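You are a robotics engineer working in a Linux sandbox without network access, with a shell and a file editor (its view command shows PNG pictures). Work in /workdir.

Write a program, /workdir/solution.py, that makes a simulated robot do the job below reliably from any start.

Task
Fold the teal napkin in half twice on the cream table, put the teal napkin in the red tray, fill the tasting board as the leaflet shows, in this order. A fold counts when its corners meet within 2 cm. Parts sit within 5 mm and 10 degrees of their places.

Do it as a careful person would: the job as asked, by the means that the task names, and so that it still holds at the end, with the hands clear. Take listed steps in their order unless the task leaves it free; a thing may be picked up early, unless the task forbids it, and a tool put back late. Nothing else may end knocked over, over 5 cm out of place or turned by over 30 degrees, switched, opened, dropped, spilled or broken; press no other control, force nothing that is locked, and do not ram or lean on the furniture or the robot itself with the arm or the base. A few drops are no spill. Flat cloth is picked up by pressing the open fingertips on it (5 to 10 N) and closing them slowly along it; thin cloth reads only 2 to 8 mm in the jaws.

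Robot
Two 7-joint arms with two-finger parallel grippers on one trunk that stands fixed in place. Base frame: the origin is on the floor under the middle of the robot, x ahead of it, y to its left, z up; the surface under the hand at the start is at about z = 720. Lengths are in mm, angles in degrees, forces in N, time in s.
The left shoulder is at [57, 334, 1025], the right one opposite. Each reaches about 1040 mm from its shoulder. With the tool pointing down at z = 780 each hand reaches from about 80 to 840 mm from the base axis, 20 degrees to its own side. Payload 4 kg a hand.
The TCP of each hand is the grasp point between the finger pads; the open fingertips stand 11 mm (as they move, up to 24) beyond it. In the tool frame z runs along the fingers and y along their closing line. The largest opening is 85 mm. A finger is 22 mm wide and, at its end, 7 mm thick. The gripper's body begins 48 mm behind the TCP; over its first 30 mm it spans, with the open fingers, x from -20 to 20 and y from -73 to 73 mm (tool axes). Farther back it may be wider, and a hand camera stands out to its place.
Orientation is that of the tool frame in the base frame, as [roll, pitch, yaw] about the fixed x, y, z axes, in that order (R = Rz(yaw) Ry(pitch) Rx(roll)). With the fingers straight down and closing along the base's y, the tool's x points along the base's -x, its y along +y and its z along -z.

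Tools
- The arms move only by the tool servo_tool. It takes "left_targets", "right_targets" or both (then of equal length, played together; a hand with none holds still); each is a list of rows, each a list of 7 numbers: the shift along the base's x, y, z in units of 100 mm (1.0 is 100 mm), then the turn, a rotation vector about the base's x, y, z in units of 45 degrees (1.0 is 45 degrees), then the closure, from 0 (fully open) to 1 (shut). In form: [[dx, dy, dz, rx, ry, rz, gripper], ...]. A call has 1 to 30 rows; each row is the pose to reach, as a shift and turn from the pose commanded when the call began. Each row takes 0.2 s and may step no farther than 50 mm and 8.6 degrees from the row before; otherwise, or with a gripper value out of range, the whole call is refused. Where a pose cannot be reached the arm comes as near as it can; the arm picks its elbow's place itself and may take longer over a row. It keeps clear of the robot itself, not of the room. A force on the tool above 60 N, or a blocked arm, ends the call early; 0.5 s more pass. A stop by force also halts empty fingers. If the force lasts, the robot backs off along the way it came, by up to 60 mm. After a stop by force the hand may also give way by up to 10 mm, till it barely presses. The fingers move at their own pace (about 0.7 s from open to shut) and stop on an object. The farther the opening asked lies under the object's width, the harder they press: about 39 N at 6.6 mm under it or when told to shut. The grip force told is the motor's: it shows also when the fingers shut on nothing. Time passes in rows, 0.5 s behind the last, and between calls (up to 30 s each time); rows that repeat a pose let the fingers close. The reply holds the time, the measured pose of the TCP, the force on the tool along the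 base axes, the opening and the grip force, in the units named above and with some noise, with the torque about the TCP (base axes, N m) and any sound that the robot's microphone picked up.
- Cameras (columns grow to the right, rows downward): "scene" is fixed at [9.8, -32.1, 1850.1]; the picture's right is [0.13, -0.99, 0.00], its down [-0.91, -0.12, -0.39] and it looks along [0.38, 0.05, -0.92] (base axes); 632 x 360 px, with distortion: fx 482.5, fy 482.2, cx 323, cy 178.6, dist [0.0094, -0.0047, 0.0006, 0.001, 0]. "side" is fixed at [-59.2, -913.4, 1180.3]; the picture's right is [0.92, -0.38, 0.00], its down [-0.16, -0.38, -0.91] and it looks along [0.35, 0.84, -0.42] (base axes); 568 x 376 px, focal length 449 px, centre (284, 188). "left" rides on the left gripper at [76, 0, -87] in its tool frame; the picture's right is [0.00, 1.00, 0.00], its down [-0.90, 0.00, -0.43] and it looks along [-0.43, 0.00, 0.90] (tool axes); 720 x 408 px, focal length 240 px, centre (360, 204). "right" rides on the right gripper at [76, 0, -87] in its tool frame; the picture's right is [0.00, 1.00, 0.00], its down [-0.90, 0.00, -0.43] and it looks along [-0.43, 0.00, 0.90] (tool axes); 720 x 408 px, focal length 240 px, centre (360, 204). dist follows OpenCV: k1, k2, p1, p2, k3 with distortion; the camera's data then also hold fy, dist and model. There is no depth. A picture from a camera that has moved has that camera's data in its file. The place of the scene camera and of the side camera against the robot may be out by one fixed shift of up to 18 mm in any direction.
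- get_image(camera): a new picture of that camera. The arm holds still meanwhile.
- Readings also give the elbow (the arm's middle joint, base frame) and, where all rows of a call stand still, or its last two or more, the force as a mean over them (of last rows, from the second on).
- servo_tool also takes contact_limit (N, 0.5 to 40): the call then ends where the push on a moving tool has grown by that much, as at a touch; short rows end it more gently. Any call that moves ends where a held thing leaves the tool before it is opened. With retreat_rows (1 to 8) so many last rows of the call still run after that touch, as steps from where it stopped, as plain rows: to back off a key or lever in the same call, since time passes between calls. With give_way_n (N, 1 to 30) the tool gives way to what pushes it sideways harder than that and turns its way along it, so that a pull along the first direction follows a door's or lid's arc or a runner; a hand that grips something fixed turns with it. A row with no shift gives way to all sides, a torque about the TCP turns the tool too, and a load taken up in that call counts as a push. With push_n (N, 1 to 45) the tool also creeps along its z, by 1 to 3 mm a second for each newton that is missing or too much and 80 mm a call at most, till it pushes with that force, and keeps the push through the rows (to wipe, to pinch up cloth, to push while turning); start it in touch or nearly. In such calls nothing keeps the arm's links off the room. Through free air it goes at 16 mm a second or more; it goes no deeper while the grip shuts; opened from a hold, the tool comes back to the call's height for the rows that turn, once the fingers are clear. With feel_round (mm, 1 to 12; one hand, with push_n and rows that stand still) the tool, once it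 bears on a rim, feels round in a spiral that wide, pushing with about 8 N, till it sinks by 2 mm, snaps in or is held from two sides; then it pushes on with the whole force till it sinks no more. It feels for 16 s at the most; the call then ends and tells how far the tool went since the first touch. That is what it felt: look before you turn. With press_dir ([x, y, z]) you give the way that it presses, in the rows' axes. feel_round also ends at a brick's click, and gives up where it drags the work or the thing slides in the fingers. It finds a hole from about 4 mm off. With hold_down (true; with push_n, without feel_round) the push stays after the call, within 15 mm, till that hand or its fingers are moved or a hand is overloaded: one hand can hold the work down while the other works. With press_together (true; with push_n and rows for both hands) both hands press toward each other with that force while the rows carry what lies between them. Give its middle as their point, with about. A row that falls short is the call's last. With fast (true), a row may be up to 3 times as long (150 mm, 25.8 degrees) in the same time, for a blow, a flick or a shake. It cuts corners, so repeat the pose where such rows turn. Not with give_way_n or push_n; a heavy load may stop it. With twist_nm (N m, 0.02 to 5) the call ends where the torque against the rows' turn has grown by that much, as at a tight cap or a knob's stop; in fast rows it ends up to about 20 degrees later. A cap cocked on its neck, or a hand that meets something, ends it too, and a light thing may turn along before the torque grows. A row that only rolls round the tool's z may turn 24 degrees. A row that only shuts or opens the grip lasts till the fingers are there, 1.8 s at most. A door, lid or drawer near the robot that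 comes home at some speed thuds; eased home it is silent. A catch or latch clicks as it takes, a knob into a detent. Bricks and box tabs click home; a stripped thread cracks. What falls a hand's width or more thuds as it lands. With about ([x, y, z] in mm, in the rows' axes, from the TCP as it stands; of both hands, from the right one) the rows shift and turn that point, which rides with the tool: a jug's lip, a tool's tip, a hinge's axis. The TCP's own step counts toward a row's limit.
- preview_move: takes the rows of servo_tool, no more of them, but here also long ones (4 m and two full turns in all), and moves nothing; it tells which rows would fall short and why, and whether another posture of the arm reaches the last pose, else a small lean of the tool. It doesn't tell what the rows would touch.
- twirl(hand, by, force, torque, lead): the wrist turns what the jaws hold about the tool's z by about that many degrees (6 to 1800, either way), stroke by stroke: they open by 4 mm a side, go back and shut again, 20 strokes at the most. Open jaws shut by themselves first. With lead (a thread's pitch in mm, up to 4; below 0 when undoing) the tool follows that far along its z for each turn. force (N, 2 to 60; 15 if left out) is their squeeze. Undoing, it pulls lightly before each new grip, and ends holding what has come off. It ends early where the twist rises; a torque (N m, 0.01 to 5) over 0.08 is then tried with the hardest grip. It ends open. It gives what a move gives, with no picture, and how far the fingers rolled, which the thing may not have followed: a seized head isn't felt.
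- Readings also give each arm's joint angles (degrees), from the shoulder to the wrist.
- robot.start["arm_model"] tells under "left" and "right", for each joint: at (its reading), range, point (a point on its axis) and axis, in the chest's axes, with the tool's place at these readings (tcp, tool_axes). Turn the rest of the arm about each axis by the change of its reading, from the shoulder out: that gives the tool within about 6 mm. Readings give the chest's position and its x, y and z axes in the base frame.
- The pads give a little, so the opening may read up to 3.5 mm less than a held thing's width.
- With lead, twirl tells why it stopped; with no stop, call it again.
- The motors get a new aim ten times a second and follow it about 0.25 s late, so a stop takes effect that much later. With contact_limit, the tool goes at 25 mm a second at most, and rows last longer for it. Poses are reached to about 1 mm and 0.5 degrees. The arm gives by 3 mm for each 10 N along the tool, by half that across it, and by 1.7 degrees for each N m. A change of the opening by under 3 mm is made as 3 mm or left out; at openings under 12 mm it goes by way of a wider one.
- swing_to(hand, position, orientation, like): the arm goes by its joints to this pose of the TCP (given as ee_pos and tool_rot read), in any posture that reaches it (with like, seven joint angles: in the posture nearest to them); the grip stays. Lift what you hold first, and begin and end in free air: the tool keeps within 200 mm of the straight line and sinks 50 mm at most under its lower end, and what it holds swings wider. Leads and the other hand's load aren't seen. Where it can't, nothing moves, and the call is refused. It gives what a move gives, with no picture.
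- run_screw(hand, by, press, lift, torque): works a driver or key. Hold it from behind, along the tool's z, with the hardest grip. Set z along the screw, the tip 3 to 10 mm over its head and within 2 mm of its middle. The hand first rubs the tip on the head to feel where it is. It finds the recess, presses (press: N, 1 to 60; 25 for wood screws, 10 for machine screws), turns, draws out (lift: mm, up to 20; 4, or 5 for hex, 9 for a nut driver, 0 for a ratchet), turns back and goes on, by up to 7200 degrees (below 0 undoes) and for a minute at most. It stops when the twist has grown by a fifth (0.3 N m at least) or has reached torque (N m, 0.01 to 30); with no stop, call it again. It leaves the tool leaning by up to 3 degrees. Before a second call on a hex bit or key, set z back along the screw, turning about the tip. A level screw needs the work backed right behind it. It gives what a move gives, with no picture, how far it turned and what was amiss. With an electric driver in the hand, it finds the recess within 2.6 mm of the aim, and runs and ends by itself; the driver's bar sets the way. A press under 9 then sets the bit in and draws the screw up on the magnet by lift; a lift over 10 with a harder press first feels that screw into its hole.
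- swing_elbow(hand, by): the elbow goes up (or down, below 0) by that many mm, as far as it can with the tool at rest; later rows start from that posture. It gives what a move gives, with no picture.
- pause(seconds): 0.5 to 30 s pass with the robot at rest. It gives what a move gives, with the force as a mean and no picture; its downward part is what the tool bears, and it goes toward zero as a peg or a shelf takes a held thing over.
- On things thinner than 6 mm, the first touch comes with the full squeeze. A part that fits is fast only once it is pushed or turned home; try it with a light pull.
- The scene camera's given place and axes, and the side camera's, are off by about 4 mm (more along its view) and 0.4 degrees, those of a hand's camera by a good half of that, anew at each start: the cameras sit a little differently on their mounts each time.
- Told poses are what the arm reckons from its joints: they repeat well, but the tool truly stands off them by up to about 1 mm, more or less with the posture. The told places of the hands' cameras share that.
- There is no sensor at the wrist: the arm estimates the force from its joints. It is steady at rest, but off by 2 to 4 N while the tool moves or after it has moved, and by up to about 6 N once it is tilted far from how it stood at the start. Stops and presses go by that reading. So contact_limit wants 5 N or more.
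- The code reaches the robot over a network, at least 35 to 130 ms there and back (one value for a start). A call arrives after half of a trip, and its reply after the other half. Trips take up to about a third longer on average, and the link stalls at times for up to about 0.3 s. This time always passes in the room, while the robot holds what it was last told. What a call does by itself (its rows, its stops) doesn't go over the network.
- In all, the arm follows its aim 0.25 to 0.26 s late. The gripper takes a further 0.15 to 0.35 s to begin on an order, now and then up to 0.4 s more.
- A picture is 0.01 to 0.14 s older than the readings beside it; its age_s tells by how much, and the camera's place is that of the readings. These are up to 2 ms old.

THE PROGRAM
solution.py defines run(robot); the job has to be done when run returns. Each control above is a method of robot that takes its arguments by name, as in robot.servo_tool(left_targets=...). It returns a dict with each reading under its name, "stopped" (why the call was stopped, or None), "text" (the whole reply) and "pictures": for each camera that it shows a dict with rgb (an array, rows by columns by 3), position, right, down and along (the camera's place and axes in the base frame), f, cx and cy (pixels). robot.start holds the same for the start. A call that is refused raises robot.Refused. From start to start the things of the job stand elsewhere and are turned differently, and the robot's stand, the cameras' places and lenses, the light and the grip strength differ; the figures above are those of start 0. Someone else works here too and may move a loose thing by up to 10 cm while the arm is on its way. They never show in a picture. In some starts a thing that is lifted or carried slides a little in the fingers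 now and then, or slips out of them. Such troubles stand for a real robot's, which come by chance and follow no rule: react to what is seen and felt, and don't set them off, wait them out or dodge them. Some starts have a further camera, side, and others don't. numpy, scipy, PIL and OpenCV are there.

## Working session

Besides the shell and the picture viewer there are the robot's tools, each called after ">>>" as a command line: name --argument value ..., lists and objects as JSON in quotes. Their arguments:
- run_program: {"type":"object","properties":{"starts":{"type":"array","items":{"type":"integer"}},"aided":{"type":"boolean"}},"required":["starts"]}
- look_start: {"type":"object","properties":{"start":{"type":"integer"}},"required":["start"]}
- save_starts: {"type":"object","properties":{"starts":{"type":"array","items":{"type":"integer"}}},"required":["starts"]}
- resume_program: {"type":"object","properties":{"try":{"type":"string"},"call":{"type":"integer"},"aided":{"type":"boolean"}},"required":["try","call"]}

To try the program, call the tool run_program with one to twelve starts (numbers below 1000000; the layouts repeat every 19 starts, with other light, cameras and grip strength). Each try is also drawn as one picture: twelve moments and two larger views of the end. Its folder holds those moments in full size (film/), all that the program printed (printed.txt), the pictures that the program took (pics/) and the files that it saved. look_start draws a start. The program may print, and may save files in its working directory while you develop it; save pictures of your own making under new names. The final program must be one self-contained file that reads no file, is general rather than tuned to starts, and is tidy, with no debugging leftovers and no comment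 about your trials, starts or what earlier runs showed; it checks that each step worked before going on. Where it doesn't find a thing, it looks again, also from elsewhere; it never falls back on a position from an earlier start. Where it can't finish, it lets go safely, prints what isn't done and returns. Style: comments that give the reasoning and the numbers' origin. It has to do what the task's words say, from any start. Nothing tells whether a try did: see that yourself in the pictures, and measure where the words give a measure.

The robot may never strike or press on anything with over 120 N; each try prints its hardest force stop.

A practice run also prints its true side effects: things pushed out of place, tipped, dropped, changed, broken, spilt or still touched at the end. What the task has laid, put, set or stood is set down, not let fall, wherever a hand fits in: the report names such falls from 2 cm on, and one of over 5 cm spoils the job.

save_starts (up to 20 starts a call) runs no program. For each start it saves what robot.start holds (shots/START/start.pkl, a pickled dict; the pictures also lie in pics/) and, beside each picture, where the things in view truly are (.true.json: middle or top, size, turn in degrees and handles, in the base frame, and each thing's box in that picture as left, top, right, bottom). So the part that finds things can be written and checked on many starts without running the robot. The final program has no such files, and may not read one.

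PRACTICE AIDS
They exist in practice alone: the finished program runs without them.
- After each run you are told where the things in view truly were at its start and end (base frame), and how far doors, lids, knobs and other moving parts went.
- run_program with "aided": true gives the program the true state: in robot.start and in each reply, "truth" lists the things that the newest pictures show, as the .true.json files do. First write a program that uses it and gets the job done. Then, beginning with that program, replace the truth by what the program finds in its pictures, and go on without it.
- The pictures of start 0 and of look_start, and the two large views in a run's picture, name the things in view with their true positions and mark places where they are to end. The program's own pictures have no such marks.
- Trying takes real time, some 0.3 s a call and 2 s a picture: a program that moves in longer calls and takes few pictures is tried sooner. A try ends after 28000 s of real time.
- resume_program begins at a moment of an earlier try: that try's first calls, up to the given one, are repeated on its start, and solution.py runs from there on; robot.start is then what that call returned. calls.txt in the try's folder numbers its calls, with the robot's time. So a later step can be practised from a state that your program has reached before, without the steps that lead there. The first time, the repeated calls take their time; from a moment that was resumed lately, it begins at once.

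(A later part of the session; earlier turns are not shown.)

>>> run_program --starts '[7,10,2,18]' --aided true

```text
start 7: the program ran to its end; ended at 75 s after 26 calls; force stops 0; side effects: tf napkin is still touched; picture: runs/012_start7/film.png
truly, at the start (base frame, mm): teal napkin middle [458.0, -115.0, 739.0], its own corners [[509.0, -18.0, 721.0], [508.0, -132.0, 721.0], [484.0, -206.0, 722.0], [391.0, -106.0, 721.0]], 20% lying open; cream table top [555.0, -50.0, 720.0], turned -90.0 degrees; red tray top [553.0, -381.0, 724.0], turned -125.0 degrees; vanilla taster middle [553.0, 89.0, 750.0], turned -26.0 degrees; wafer roll middle [587.0, 403.0, 762.0], turned -92.0 degrees; gelato spoon middle [583.0, 283.0, 771.0], turned -92.0 degrees; strawberry taster middle [484.0, 229.0, 750.0], turned 124.0 degrees; wafer roll middle [586.0, 363.0, 762.0], turned -92.0 degrees; gelato spoon middle [582.0, 243.0, 771.0], turned -92.0 degrees; chocolate taster middle [479.0, 314.0, 750.0], turned 39.0 degrees; wafer roll middle [584.0, 323.0, 762.0], turned -92.0 degrees; gelato spoon middle [580.0, 203.0, 771.0], turned -92.0 degrees; table number middle [579.0, 163.0, 771.0], turned -92.0 degrees; garnish rack middle [583.0, 283.0, 734.0], turned -92.0 degrees; tasting board middle [380.0, 275.0, 730.0], turned -90.0 degrees; red tray middle [553.0, -381.0, 730.0], turned -125.0 degrees
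truly, at the end (base frame, mm): teal napkin middle [383.0, -293.0, 735.0], its own corners [[395.0, -408.0, 780.0], [429.0, -297.0, 720.0], [393.0, -118.0, 721.0], [432.0, -292.0, 722.0]], 34% lying open; cream table top [555.0, -50.0, 720.0], turned -90.0 degrees; red tray top [553.0, -381.0, 724.0], turned -125.0 degrees; vanilla taster middle [553.0, 89.0, 750.0], turned -26.0 degrees; wafer roll middle [587.0, 403.0, 762.0], turned -92.0 degrees; gelato spoon middle [583.0, 283.0, 771.0], turned -92.0 degrees; strawberry taster middle [484.0, 229.0, 750.0], turned 124.0 degrees; wafer roll middle [586.0, 363.0, 762.0], turned -92.0 degrees; gelato spoon middle [582.0, 243.0, 771.0], turned -92.0 degrees; chocolate taster middle [479.0, 314.0, 750.0], turned 39.0 degrees; wafer roll middle [584.0, 323.0, 762.0], turned -92.0 degrees; gelato spoon middle [580.0, 203.0, 771.0], turned -92.0 degrees; table number middle [579.0, 163.0, 771.0], turned -92.0 degrees; red tray middle [553.0, -381.0, 730.0], turned -125.0 degrees; tasting board middle [380.0, 275.0, 730.0], turned -90.0 degrees

start 10: the program ran to its end; ended at 57 s after 26 calls; force stops 0; side effects: tf napkin is still touched; picture: runs/012_start10/film.png
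truly, at the start (base frame, mm): teal napkin middle [588.0, -138.0, 740.0], its own corners [[598.0, -18.0, 721.0], [652.0, -113.0, 721.0], [630.0, -250.0, 741.0], [494.0, -143.0, 721.0]], 24% lying open; cream table top [655.0, -50.0, 720.0], turned -90.0 degrees; red tray top [741.0, -284.0, 724.0], turned -93.0 degrees; vanilla taster middle [618.0, 370.0, 750.0], turned -86.0 degrees; wafer roll middle [659.0, 298.0, 762.0], turned -85.0 degrees; gelato spoon middle [669.0, 179.0, 771.0], turned -85.0 degrees; strawberry taster middle [494.0, 73.0, 750.0], turned -112.0 degrees; wafer roll middle [662.0, 259.0, 762.0], turned -85.0 degrees; gelato spoon middle [672.0, 139.0, 771.0], turned -85.0 degrees; chocolate taster middle [573.0, 85.0, 750.0], turned 101.0 degrees; wafer roll middle [666.0, 219.0, 762.0], turned -85.0 degrees; gelato spoon middle [676.0, 99.0, 771.0], turned -85.0 degrees; table number middle [679.0, 59.0, 771.0], turned -85.0 degrees; tasting board middle [480.0, 275.0, 730.0], turned -90.0 degrees; red tray middle [741.0, -284.0, 730.0], turned -93.0 degrees; garnish rack middle [669.0, 179.0, 734.0], turned -85.0 degrees
truly, at the end (base frame, mm): teal napkin middle [471.0, -348.0, 735.0], its own corners [[488.0, -472.0, 780.0], [494.0, -366.0, 721.0], [472.0, -163.0, 734.0], [451.0, -271.0, 752.0]], 29% lying open; cream table top [655.0, -50.0, 720.0], turned -90.0 degrees; red tray top [741.0, -284.0, 724.0], turned -93.0 degrees; vanilla taster middle [618.0, 370.0, 750.0], turned -86.0 degrees; wafer roll middle [659.0, 298.0, 762.0], turned -85.0 degrees; gelato spoon middle [669.0, 179.0, 771.0], turned -85.0 degrees; strawberry taster middle [494.0, 73.0, 750.0], turned -112.0 degrees; wafer roll middle [662.0, 259.0,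 762.0], turned -85.0 degrees; gelato spoon middle [672.0, 139.0, 771.0], turned -85.0 degrees; chocolate taster middle [573.0, 85.0, 750.0], turned 101.0 degrees; wafer roll middle [666.0, 219.0, 762.0], turned -85.0 degrees; gelato spoon middle [676.0, 99.0, 771.0], turned -85.0 degrees; table number middle [679.0, 59.0, 771.0], turned -85.0 degrees; red tray middle [741.0, -284.0, 730.0], turned -93.0 degrees; garnish rack middle [669.0, 179.0, 734.0], turned -85.0 degrees

start 2: the program ran to its end; ended at 60 s after 26 calls; force stops 0; side effects: tf napkin is still touched; picture: runs/012_start2/film.png
truly, at the start (base frame, mm): teal napkin middle [542.0, -59.0, 744.0], its own corners [[565.0, 52.0, 721.0], [595.0, -68.0, 721.0], [599.0, -140.0, 721.0], [452.0, -46.0, 721.0]], 22% lying open; cream table top [655.0, -50.0, 720.0], turned -90.0 degrees; red tray top [677.0, -361.0, 724.0], turned -80.0 degrees; vanilla taster middle [579.0, 274.0, 750.0], turned -81.0 degrees; wafer roll middle [697.0, 405.0, 762.0], turned -91.0 degrees; gelato spoon middle [695.0, 285.0, 771.0], turned -91.0 degrees; strawberry taster middle [594.0, 84.0, 750.0], turned -123.0 degrees; wafer roll middle [697.0, 365.0, 762.0], turned -91.0 degrees; gelato spoon middle [694.0, 245.0, 771.0], turned -91.0 degrees; chocolate taster middle [579.0, 384.0, 750.0], turned -68.0 degrees; wafer roll middle [696.0, 325.0, 762.0], turned -91.0 degrees; gelato spoon middle [693.0, 205.0, 771.0], turned -91.0 degrees; table number middle [693.0, 165.0, 771.0], turned -91.0 degrees
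truly, at the end (base frame, mm): teal napkin middle [508.0, -316.0, 736.0], its own corners [[480.0, -436.0, 779.0], [525.0, -301.0, 720.0], [519.0, -114.0, 731.0], [421.0, -331.0, 720.0]], 37% lying open; cream table top [655.0, -50.0, 720.0], turned -90.0 degrees; red tray top [677.0, -361.0, 724.0], turned -80.0 degrees; vanilla taster middle [579.0, 274.0, 750.0], turned -81.0 degrees; wafer roll middle [697.0, 405.0, 762.0], turned -91.0 degrees; gelato spoon middle [695.0, 285.0, 771.0], turned -91.0 degrees; strawberry taster middle [594.0, 84.0, 750.0], turned -123.0 degrees; wafer roll middle [697.0, 365.0, 762.0], turned -91.0 degrees; gelato spoon middle [694.0, 245.0, 771.0], turned -91.0 degrees; chocolate taster middle [579.0, 384.0, 750.0], turned -68.0 degrees; wafer roll middle [696.0, 325.0, 762.0], turned -91.0 degrees; gelato spoon middle [693.0, 205.0, 771.0], turned -91.0 degrees; table number middle [693.0, 165.0, 771.0], turned -91.0 degrees; red tray middle [677.0, -361.0, 730.0], turned -80.0 degrees; tasting board middle [480.0, 275.0, 730.0], turned -90.0 degrees

start 18: the program crashed; ended at 52 s after 23 calls; force stops 0; side effects: tf napkin is still touched; picture: runs/012_start18/film.png
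truly, at the start (base frame, mm): teal napkin middle [452.0, -34.0, 738.0], its own corners [[484.0, 67.0, 721.0], [494.0, -44.0, 721.0], [479.0, -130.0, 721.0], [398.0, -29.0, 721.0]], 23% lying open; cream table top [555.0, -50.0, 720.0], turned -90.0 degrees; red tray top [596.0, -350.0, 724.0], turned -66.0 degrees; vanilla taster middle [418.0, 81.0, 750.0], turned 39.0 degrees; wafer roll middle [586.0, 377.0, 762.0], turned -90.0 degrees; gelato spoon middle [586.0, 257.0, 771.0], turned -90.0 degrees; strawberry taster middle [518.0, 446.0, 750.0], turned 93.0 degrees; wafer roll middle [586.0, 337.0, 762.0], turned -90.0 degrees; gelato spoon middle [585.0, 217.0, 771.0], turned -90.0 degrees; chocolate taster middle [504.0, 366.0, 750.0], turned 1.0 degrees; wafer roll middle [586.0, 297.0, 762.0], turned -90.0 degrees; gelato spoon middle [585.0, 177.0, 771.0], turned -90.0 degrees; table number middle [585.0, 137.0, 771.0], turned -90.0 degrees; tasting board middle [380.0, 275.0, 730.0], turned -90.0 degrees; garnish rack middle [586.0, 257.0, 734.0], turned -90.0 degrees; red tray middle [596.0, -350.0, 730.0], turned -66.0 degrees
truly, at the end (base frame, mm): teal napkin middle [384.0, -133.0, 1069.0], its own corners [[373.0, -88.0, 1284.0], [351.0, -113.0, 1000.0], [411.0, -87.0, 868.0], [362.0, -125.0, 999.0]], 10% lying open; cream table top [555.0, -50.0, 720.0], turned -90.0 degrees; red tray top [596.0, -350.0, 724.0], turned -66.0 degrees; vanilla taster middle [418.0, 81.0, 750.0], turned 39.0 degrees; wafer roll middle [586.0, 377.0, 762.0], turned -90.0 degrees; gelato spoon middle [586.0, 257.0, 771.0], turned -90.0 degrees; strawberry taster middle [518.0, 446.0, 750.0], turned 93.0 degrees; wafer roll middle [586.0, 337.0, 762.0],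 turned -90.0 degrees; gelato spoon middle [585.0, 217.0, 771.0], turned -90.0 degrees; chocolate taster middle [504.0, 366.0, 750.0], turned 1.0 degrees; wafer roll middle [586.0, 297.0, 762.0], turned -90.0 degrees; gelato spoon middle [585.0, 177.0, 771.0], turned -90.0 degrees; table number middle [585.0, 137.0, 771.0], turned -90.0 degrees; tasting board middle [380.0, 275.0, 730.0], turned -90.0 degrees; garnish rack middle [586.0, 257.0, 734.0], turned -90.0 degrees
Traceback (most recent call last):
  File "solution.py", line 940, in run
    n.centre=top[:2]; n.hang_and_drag(-90); n.look_left(n.spot.place([-10,30])); d('fan',False)
                      ~~~~~~~~~~~~~~~^^^^^
  File "solution.py", line 684, in hang_and_drag
    self.carry({"right": [at(here, here[2] + 120), at((here[:2] + self.centre) / 2, TABLE + 280), at(start, TABLE + length + 15)]},
    ~~~~~~~~~~^^^^^^^^^^^^^^^^^^^^^^^^^^^^^^^^^^^^^^^^^^^^^^^^^^^^^^^^^^^^^^^^^^^^^^^^^^^^^^^^^^^^^^^^^^^^^^^^^^^^^^^^^^^^^^^^^^^^^
  File "solution.py", line 654, in carry
    raise Setback(stopped or "the napkin slipped from the fingers")
<run_path>.Setback: the arm fell short of its aim
```

```bash
cd /workdir && ls && ls runs | tail -30 && for s in 7 10 2 18; do echo "== $s"; cut -c1-220 runs/012_start$s/log.txt | tail -40; done
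```

```text
__pycache__
build.sh
exp
geo.py
ld.py
lg.sh
mont.py
pics
runs
shots
solution.py
spots.py
src
start0
tr.py
view
003_start12
003_start14
004_start12
004_start16
005_start0
006_start14
007_start14
008_start14
009_start12
009_start14
010_start12
010_start14
010_start16
010_start18
010_start2
010_start6
011_start1
011_start10
011_start12
011_start14
011_start15
011_start16
011_start18
011_start2
011_start6
011_start7
012_start10
012_start18
012_start2
012_start7
== 7
   sq 2.2 11.0
  pinch right [507.8 -35.3 744.6] w 2.2 11.2 0.0 dt 11.7 -89 [ 0. -0.]
hang [274. 409. 257.] drop [266. 406. 255.] w 2.2 39.9 58:21
TEXT 41.6 ['right hand out of reach, approached as far as the arm can: row 1 (row 1: joint 6 at its end (1 is at the shoulder); short by 32.0 mm and 0.0 degrees)']
vert [274. 410. 257.] drop [268. 406. 256.] w 2.2 41.6 58:26
horiz [282. 413. 263.] drop [278. 395. 261.] w 2.2 47.4 58:41
TEXT 49.5 ['right hand out of reach, approached as far as the arm can: row 1 (row 1: joint 6 at its end (1 is at the shoulder); short by 30.0 mm and 0.0 degrees)']
vert slow [278. 412. 263.] drop [276. 406. 260.] w 2.2 49.5 58:48
horiz slow [277. 409. 260.] drop [275. 408. 258.] w 2.2 56.6 59:04
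fan [131. 296. 135.] drop [60. 59. 58.] w 2.2 74.6 00:02
== 10
   sq 2.3 1.6
  pinch right [605.2 -34.  744.5] w 2.0 38.2 0.0 dt 8.2 -63 [ 0. -0.]
hang [289. 413. 260.] drop [273. 408. 254.] w 2.0 27.8 58:12
TEXT 29.7 ['right hand out of reach, approached as far as the arm can: row 1 (row 1: joint 6 at its end (1 is at the shoulder); short by 42.0 mm and 0.0 degrees)']
vert [289. 414. 260.] drop [274. 408. 255.] w 2.0 29.7 58:18
horiz [291. 411. 259.] drop [275. 410. 252.] w 2.0 36.8 58:38
TEXT 37.9 ['right hand out of reach, approached as far as the arm can: row 1 (row 1: joint 6 at its end (1 is at the shoulder); short by 41.0 mm and 0.0 degrees)']
vert slow [290. 411. 258.] drop [274. 409. 253.] w 2.0 37.9 58:41
TEXT 39.2 ['right hand out of reach, approached as far as the arm can: row 1 (row 1: joint 6 at its end (1 is at the shoulder); short by 28.0 mm and 1.0 degrees)']
horiz slow [292. 413. 258.] drop [273. 408. 253.] w 2.0 39.2 58:45
fan [121. 313. 206.] drop [59. 46. 28.] w 2.0 57.3 59:43
== 2
   sq 1.9 11.3
  pinch right [569.5  37.2 744.4] w 1.9 10.6 0.0 dt 11.6 -96 [0. 0.]
hang [275. 404. 273.] drop [271. 404. 270.] w 1.9 38.2 58:15
TEXT 40.1 ['right hand out of reach, approached as far as the arm can: row 1 (row 1: joint 6 at its end (1 is at the shoulder); short by 46.0 mm and 0.0 degrees)']
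vert [276. 405. 274.] drop [272. 405. 271.] w 1.9 40.1 58:20
TEXT 40.9 ['right hand out of reach, approached as far as the arm can: row 1 (row 1: joint 6 at its end (1 is at the shoulder); short by 31.0 mm and 0.0 degrees)']
horiz [276. 405. 274.] drop [267. 405. 272.] w 1.9 40.9 58:24
TEXT 41.7 ['right hand out of reach, approached as far as the arm can: row 1 (row 1: joint 6 at its end (1 is at the shoulder); short by 62.0 mm and 1.0 degrees)']
vert slow [277. 406. 275.] drop [273. 405. 270.] w 1.9 41.7 58:29
TEXT 42.7 ['right hand out of reach, approached as far as the arm can: row 1 (row 1: joint 6 at its end (1 is at the shoulder); short by 34.0 mm and 1.0 degrees)']
horiz slow [277. 405. 273.] drop [272. 405. 270.] w 1.9 42.7 58:32
fan [154. 328. 134.] drop [59. 48. 59.] w 1.9 60.3 59:18
== 18
   sq 2.3 1.4
  pinch right [487.6  52.1 744.5] w 1.6 36.3 0.0 dt 11.3 -76 [-0. -0.]
hang [279. 419. 282.] drop [277. 410. 280.] w 1.6 34.0 58:25
TEXT 36.5 ['right hand out of reach, approached as far as the arm can: row 1 (row 1: joint 6 at its end (1 is at the shoulder); short by 13.0 mm and 0.0 degrees)']
vert [280. 421. 283.] drop [279. 411. 281.] w 1.6 36.5 58:32
horiz [284. 411. 286.] drop [275. 409. 279.] w 1.6 41.3 58:43
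TEXT 42.4 ['right hand out of reach, approached as far as the arm can: row 1 (row 1: joint 6 at its end (1 is at the shoulder); short by 13.0 mm and 0.0 degrees)']
vert slow [283. 413. 285.] drop [279. 413. 281.] w 1.6 42.4 58:46
horiz slow [288. 414. 289.] drop [285. 410. 286.] w 1.6 48.4 59:00
TEXT 51.9 ['right hand out of reach, approached as far as the arm can: row 4 (row 4: joint 6 at its end (1 is at the shoulder); short by 32.0 mm and 1.0 degrees)']
```

```bash
cd /workdir && cat src/a_motion.py src/b_room.py
```

```text
from functools import cached_property

import cv2
import numpy as np
from scipy import ndimage, optimize
from scipy.spatial.transform import Rotation

HANDS = ("left", "right")
OTHER = {"left": "right", "right": "left"}
UP = np.array([0.0, 0.0, 1.0])
FULL_OPEN = 85.0


class GiveUp(Exception):
    """A step that cannot be finished; the message says why."""


class Setback(GiveUp):
    """A step that went wrong, but may work when it is tried afresh."""


# ---------------------------------------------------------------- geometry

def unit(v):
    v = np.asarray(v, float)
    return v / max(np.linalg.norm(v), 1e-9)


def norm(v):
    return float(np.linalg.norm(v))


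def heading(degrees):
    return np.array([np.cos(np.radians(degrees)), np.sin(np.radians(degrees))])


def bearing(v):
    return float(np.degrees(np.arctan2(v[1], v[0])))


def perp(v):
    return np.array([-v[1], v[0]])


def wrap(angle, period=360.0):
    return (angle + period / 2) % period - period / 2


def at(xy, z):
    return np.array([xy[0], xy[1], z], float)


def tip_reach(opening):
    """How far the fingertips stand beyond the TCP: 11 mm open, 24 mm shut, on the arc of a 57 mm link."""
    return np.sqrt(57.15 ** 2 - (opening / 2 - 5.5) ** 2) - 32.55


# ------------------------------------------------------------------ motion

class Pose:
    """A hand's aim: TCP, yaw about the vertical, lean and jaw opening.

    At yaw 0 the fingers point down and close along y, and the hand camera looks along +x. The yaw is not wrapped,
    since the last joint is not endless. `lean` is the level direction in which the fingers point, times the
    degrees by which they do so.
    """

    def __init__(self, p, yaw, lean=(0.0, 0.0), opening=FULL_OPEN):
        self.p, self.yaw, self.opening = np.array(p, float), float(yaw), float(opening)
        self.lean = np.array(lean, float)

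    def but(self, **changes):
        return Pose(**{**vars(self), **changes})

    def shifted(self, by):
        return self.but(p=self.p + by)

    def towards(self, other, t):
        return Pose(**{k: v + t * (getattr(other, k) - v) for k, v in vars(self).items()})

    @property
    def axes(self):
        tilt = Rotation.from_rotvec([self.lean[1], -self.lean[0], 0.0], degrees=True)
        return (tilt * Rotation.from_euler("z", self.yaw, degrees=True)).as_matrix() @ np.diag([-1.0, 1.0, -1.0])


class Arms:
    """The robot's tools in terms of absolute poses."""

    SHOULDER = {"left": np.array([57.0, 334.0, 1025.0]), "right": np.array([57.0, -334.0, 1025.0])}
    WRIST_BACK = 310.0    # TCP to wrist joint, from the arm model
    WRIST_RANGE = 715.0   # shoulder to wrist joint: 734 mm stretched out, less a margin

    def __init__(self, robot):
        self.robot, self.reply = robot, robot.start
        self.yaw, self.opening = {}, {}
        for hand in HANDS:
            self.unwrap_yaw(hand)
            self.opening[hand] = min(self.width(hand), FULL_OPEN) if self.squeeze(hand) < 10 else 0.0

    def width(self, hand):
        return self.reply[hand + "_grip_width"]

    def squeeze(self, hand):
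        return self.reply[hand + "_finger_force"]

    def force(self, hand):
        return np.array(self.reply.get(hand + "_mean force", self.reply[hand + "_wrist_force"]), float)

    def pose(self, hand):
        """The measured pose, with the opening that was last asked for."""
        axes = Rotation.from_euler("xyz", self.reply[hand + "_tool_rot"], degrees=True).as_matrix()
        lean = unit(axes[:2, 2]) * np.degrees(np.arccos(np.clip(-axes[2, 2], -1, 1)))
        turn = Pose(np.zeros(3), 0.0, lean).axes.T @ axes
        yaw = self.yaw[hand] + wrap(-bearing(turn[:2, 0]) - self.yaw[hand])
        return Pose(self.reply[hand + "_ee_pos"], yaw, lean, self.opening[hand])

    def reaches(self, hand, pose, margin=0.0):
        wrist = pose.p - self.WRIST_BACK * pose.axes[:, 2]
        return norm(wrist - self.SHOULDER[hand]) < self.WRIST_RANGE - margin

    def within_reach(self, hand, pose):
        """The pose, drawn towards the shoulder as far as needed."""
        arm = pose.p - self.WRIST_BACK * pose.axes[:, 2] - self.SHOULDER[hand]
        return pose.shifted(-unit(arm) * max(norm(arm) - self.WRIST_RANGE, 0))

    def middle_yaw(self, hand, place):
        """The yaw at which the last joint is in the middle of its range: the camera then faces the shoulder."""
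        return bearing(place[:2] - self.SHOULDER[hand][:2]) + (180.0 if hand == "left" else -180.0)

    def unwrap_yaw(self, hand):
        joint = self.reply[hand + "_joint angles"][6]
        middle = self.middle_yaw(hand, np.array(self.reply[hand + "_ee_pos"]))
        self.yaw[hand] = middle - joint if hand == "left" else middle + joint

    def allowed_yaw(self, hand, place, yaw, period=360.0, near=None):
        """Of the yaws that equal `yaw` up to `period`, the one nearest to `near` that the last joint has room for."""
        middle = self.middle_yaw(hand, place)
        near = self.yaw[hand] if near is None else near
        options = wrap(yaw, period) + period * np.arange(-4, 5)
        return float(min(options, key=lambda y: abs(y - near) + 100 * max(abs(y - middle) - 160, 0)))

    def call(self, tool, **arguments):
        self.reply = getattr(self.robot, tool)(**arguments)
        return self.reply

    def picture(self, camera):
        picture = self.robot.get_image(camera=camera)["pictures"][camera]
        return View(picture, self.width(camera) if camera in HANDS else None)

    def play(self, rows, **options):
        """Plays one pose per row for each hand in `rows`; returns why it was stopped, or None."""
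        base = {hand: self.pose(hand) for hand in rows}
        count = len(next(iter(rows.values())))
        first = 0
        while first < count:
            # A call takes 30 rows, and its turns must stay under half a revolution to be unambiguous.
            last = first + 1
            while last < min(first + 30, count) and all(abs(rows[h][last].yaw - base[h].yaw) < 150 for h in rows):
                last += 1
            targets = {}
            for hand, poses in rows.items():
                targets[hand + "_targets"] = [self._row(base[hand], pose) for pose in poses[first:last]]
                base[hand] = poses[last - 1]
                self.yaw[hand], self.opening[hand] = base[hand].yaw, base[hand].opening
            stopped = self.call("servo_tool", **targets, **options)["stopped"]
            if stopped:
                return stopped
            if not options and any(norm(self.pose(hand).p - base[hand].p) > 12 for hand in rows):
                return "the arm fell short of its aim"
            first = last
        return None

    @staticmethod
    def _row(base, pose):
        turn = Rotation.from_matrix(pose.axes @ base.axes.T).as_rotvec(degrees=True)
        closure = np.clip(1 - pose.opening / FULL_OPEN, 0, 1)
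        return [float(v) for v in (*(pose.p - base.p) / 100, *turn / 45, closure)]

    def move(self, ways, step=40.0, rest=0, **options):
        """Moves each hand in `ways` through its poses in straight lines, `step` mm a row, then rests some rows."""
        ways = {hand: way if isinstance(way, list) else [way] for hand, way in ways.items()}
        now = {hand: self.pose(hand) for hand in ways}
        rows = {hand: [] for hand in ways}
        for goals in zip(*ways.values()):
            goals = dict(zip(ways, goals))
            count = 1
            for hand, goal in goals.items():
                turn = np.hypot(goal.yaw - now[hand].yaw, norm(goal.lean - now[hand].lean))
                count = max(count, int(np.ceil(norm(goal.p - now[hand].p) / step)), int(np.ceil(turn / 7.5)))
            for hand, goal in goals.items():
                rows[hand] += [now[hand].towards(goal, (i + 1) / count) for i in range(count)]
            now = goals
        return self.play({hand: poses + poses[-1:] * rest for hand, poses in rows.items()}, **options)


# ------------------------------------------------------------------ vision

class View:
    """A picture with its camera: goes between pixels and places in the base frame."""

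    def __init__(self, picture, opening=None):
        self.rgb, self.opening = np.asarray(picture["rgb"], np.uint8), opening
        self.position = np.array(picture["position"], float)
        self.axes = np.array([picture["right"], picture["down"], picture["along"]], float)
        self.matrix = np.array([[picture["f"], 0, picture["cx"]],
                                [0, picture.get("fy", picture["f"]), picture["cy"]], [0, 0, 1]], float)
        # cx and cy count from the picture's corner, array indices from the middle of the first pixel.
        self.matrix[:2, 2] -= 0.5
        self.dist = np.array(picture.get("dist", np.zeros(5)), float)

    def pixels(self, points):
        local = (np.asarray(points, float) - self.position) @ self.axes.T
        depth = np.maximum(local[..., 2], 1e-3)
        x, y = np.clip(local[..., 0] / depth, -3, 3), np.clip(local[..., 1] / depth, -3, 3)
        k1, k2, p1, p2, k3 = self.dist
        r2 = x * x + y * y
        radial = 1 + r2 * (k1 + r2 * (k2 + r2 * k3))
        x, y = x * radial + 2 * p1 * x * y + p2 * (r2 + 2 * x * x), y * radial + p1 * (r2 + 2 * y * y) + 2 * p2 * x * y
        return np.stack([self.matrix[0, 2] + self.matrix[0, 0] * x, self.matrix[1, 2] + self.matrix[1, 1] * y], -1)

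    def rays(self, pixels):
        pixels = np.asarray(pixels, float)
        flat = cv2.undistortPoints(pixels.reshape(-1, 1, 2), self.matrix, self.dist).reshape(pixels.shape)
        return np.concatenate([flat, np.ones_like(flat[..., :1])], -1) @ self.axes

    def on_plane(self, pixels, z):
        """The x and y at which the pixels' rays meet the level plane at height z."""
        rays = self.rays(pixels)
        return self.position[:2] + rays[..., :2] * ((z - self.position[2]) / np.minimum(rays[..., 2:], -1e-3))

    def sample(self, points, image=None):
        """The picture (or an image of its size) at an array of places; 0 outside it."""
        where = self.pixels(points).astype(np.float32)
        return cv2.remap(self.rgb if image is None else image, where[..., 0], where[..., 1], cv2.INTER_LINEAR)

    @cached_property
    def clear(self):
        """1 where the picture shows the room, 0 where a hand camera sees its own fingers."""
        rows, columns = np.indices(self.rgb.shape[:2])
        if self.opening is None:
            return np.ones(rows.shape, np.float32)
        # The fingertips are 120 mm from the lens, so 2 px to the mm; their links slope away down the picture.
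        aside = np.abs(columns - self.matrix[0, 2]) - self.opening
        tips = 222 + 15 * (self.opening / FULL_OPEN) ** 3
        fingers = (aside > -10) & (rows > tips + 0.5 * np.maximum(aside - 45, 0))
        return (~fingers & (rows < 365)).astype(np.float32)

    @cached_property
    def logs(self):
        """Log of red, green and blue: differences of these do not change with the brightness."""
        return np.log(cv2.GaussianBlur(self.rgb.astype(np.float32), (0, 0), 0.7) + 8)

    @cached_property
    def tint(self):
        """`logs` less those of the table, which takes out the light's and the camera's colour cast."""
        logs = self.logs[::6, ::6]
        places = self.on_plane(6.0 * np.moveaxis(np.indices(logs.shape[:2])[::-1], 0, -1), TABLE)
        red, blue = logs[..., 0] - logs[..., 1], logs[..., 2] - logs[..., 1]
        cream = (self.clear[::6, ::6] > 0) & (logs[..., 1] > np.log(70)) & (np.abs(red - 0.08) < 0.2) & (blue > -0.55)
        cream &= (np.abs(places[..., 0] - 540) < 270) & (np.abs(places[..., 1]) < 550)
        return self.logs - (np.median(logs[cream], axis=0) if cream.sum() > 30 else np.float32([5.25, 5.2, 5.0]))

    @cached_property
    def teal(self):
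        """About 0.85 on teal things and 0.25 in their sheen; 0.1 on grey ones, 0 on the table."""
        return self.tint @ np.array([-1, 0.5, 0.5], np.float32)

    def covered_by(self, box, slanted=False):
        """The pixels that a box takes up; a slanted one is a wedge that rises along its first axis."""
        foot = box.corners()
        points = [at(p, TABLE) for p in foot] + [at(p, TABLE + box.height) for p in (foot[1:3] if slanted else foot)]
        points = np.array([a + t * (b - a) for a in points for b in points for t in np.linspace(0, 0.5, 6)])
        points = points[(points - self.position) @ self.axes[2] > 20]
        mask = np.zeros(self.rgb.shape[:2], np.uint8)
        if len(points) > 2:
            cv2.fillConvexPoly(mask, cv2.convexHull(self.pixels(points).astype(np.int32)), 1)
        return mask > 0


# -------------------------------------------------------------------- room

TABLE = 720.0        # height of the table top
TIP = 24.0           # fingertips beyond the TCP at openings under 40 mm


class Box:
    """An upright prism on the table: a turned rectangle, its outline grown by `radius`, `height` mm tall."""

    def __init__(self, centre, yaw, size, height, radius=0.0):
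        self.centre, self.yaw, self.size = np.array(centre[:2], float), float(yaw), np.array(size, float)
        self.height, self.radius = height, radius

    @property
    def axes(self):
        return np.array([heading(self.yaw), heading(self.yaw + 90)])

    def place(self, local):
        return self.centre + np.asarray(local, float) @ self.axes

    def local(self, xy):
        return (np.asarray(xy, float)[..., :2] - self.centre) @ self.axes.T

    def corners(self):
        return self.place(np.array([[-1, -1], [1, -1], [1, 1], [-1, 1]]) * self.size / 2)

    def distance(self, points):
        """From places (x, y) to the footprint, below 0 inside it; from places (x, y, z) to the solid."""
        points = np.asarray(points, float)
        over = np.abs(self.local(points)) - self.size / 2
        flat = np.linalg.norm(np.maximum(over, 0), axis=-1) + np.minimum(over.max(-1), 0) - self.radius
        if points.shape[-1] == 2:
            return flat
        above = points[..., 2] - TABLE - self.height
        return np.where(above > 0, np.hypot(np.maximum(flat, 0), above), np.maximum(flat, above))


def hand_balls(pose):
    """Balls (centres, radii) that enclose a hand, with its camera and wrist."""
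    half, reach = pose.opening / 2, tip_reach(pose.opening)
    balls = [(0, 0, z, 48) for z in (-100, -150, -200, -250, -310)]
    balls += [(76, 0, -87, 27), (55, 25, -195, 36), (55, -25, -195, 36), (-55, 0, -140, 25)]
    for side in (1, -1):
        balls += [(x, side * (half + 3.5), reach - z, 5) for x in (-6, 6) for z in (5, 15, 25)]
        balls += [(0, side * (half + 12), reach - 45, 15), (0, side * (0.5 * half + 33), reach - 65, 17),
                  (0, side * (0.2 * half + 46), -68, 20)]
    balls = np.array(balls, float)
    return pose.p + balls[:, :3] @ pose.axes.T, balls[:, 3]


class Room:
    """What is known to stand on the table."""

    def __init__(self):
        self.near_edge = None   # x of the table's edge on the robot's side
        self.things = {}        # name: Box

    def solids(self, without=()):
        solids = []
        for name, box in self.things.items():
            if name == "leaflet":
                # It leans back, so it is taken as a flight of steps.
                for i in range(8):
                    step = Box(box.place([box.size[0] * i / 16, 0]), box.yaw, box.size * [1 - i / 8, 1], 0)
                    step.height = box.height * (i + 1) / 8
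                    solids.append(step)
            elif name not in without:
                solids.append(box)
        return solids

    def gap(self, points, without=()):
        return np.min([box.distance(points) for box in self.solids(without)], axis=0)

    def table_gap(self, xy):
        """How far places are inside the table's long edges; it is 610 mm deep."""
        x = np.asarray(xy)[..., 0]
        return np.minimum(x - self.near_edge, self.near_edge + 610 - x)

    def hand_gap(self, pose, without=()):
        centres, radii = hand_balls(pose)
        wall = self.near_edge + 610 - centres[:, 0]
        return float(np.min(np.minimum(self.gap(centres, without), wall) - radii))


class Job:
    """The arms, the room, and the moves that need both."""

    def __init__(self, arms, room):
        self.arms, self.room = arms, room

    def fingertips_at(self, hand, point, yaw, opening, level=False):
        """The pose that has the fingertips at `point`, leaning away from the shoulder only as far as reach needs.

        With `level` it leans about the closing line alone, so that both fingertips touch the table together.
        """
        outward = unit(point[:2] - self.arms.SHOULDER[hand][:2])
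        if level:
            outward = heading(yaw) * np.sign(heading(yaw) @ outward)
        for degrees in range(0, 46, 3):
            pose = Pose(point, yaw, outward * degrees, opening)
            pose.p = point - TIP * pose.axes[:, 2]
            if self.arms.reaches(hand, pose):
                break
        return pose

    def travel(self, hand, goal, below=0.0, load_radius=0.0, without=(), step=45.0):
        """Goes up, across and down to `goal`, high enough for the hand and for a load `below` mm under the TCP."""
        now = self.arms.pose(hand)
        start, end = now.but(p=at(now.p, 0), opening=goal.opening), goal.but(p=at(goal.p, 0))
        way = [start.towards(end, t) for t in np.linspace(0, 1, 25)]
        centres, radii = map(np.concatenate, zip(*map(hand_balls, way)))
        centres = np.concatenate([centres, [pose.p - below * UP for pose in way]])
        radii = np.concatenate([radii, np.full(len(way), load_radius)])
        height = max(now.p[2], goal.p[2])
        while height < 1080 and np.min(self.room.gap(centres + height * UP, without) - radii) < 15:
            height += 10
        start, end = (self.arms.within_reach(hand, pose.shifted(height * UP)) for pose in (start, end))
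        self.go({hand: [start, end, goal]}, step=step)

    def go(self, ways, **options):
        stopped = self.arms.move(ways, **options)
        if stopped:
            raise Setback(stopped)

    def park(self, hand):
        """Takes a hand up and to its own side, out of the other arm's way and of its camera's view."""
        side = 1 if hand == "left" else -1
        goal = Pose([340, side * 400 - 70, 1050], side * 90)
        if norm(self.arms.pose(hand).p - goal.p) > 20:
            self.travel(hand, goal)
```

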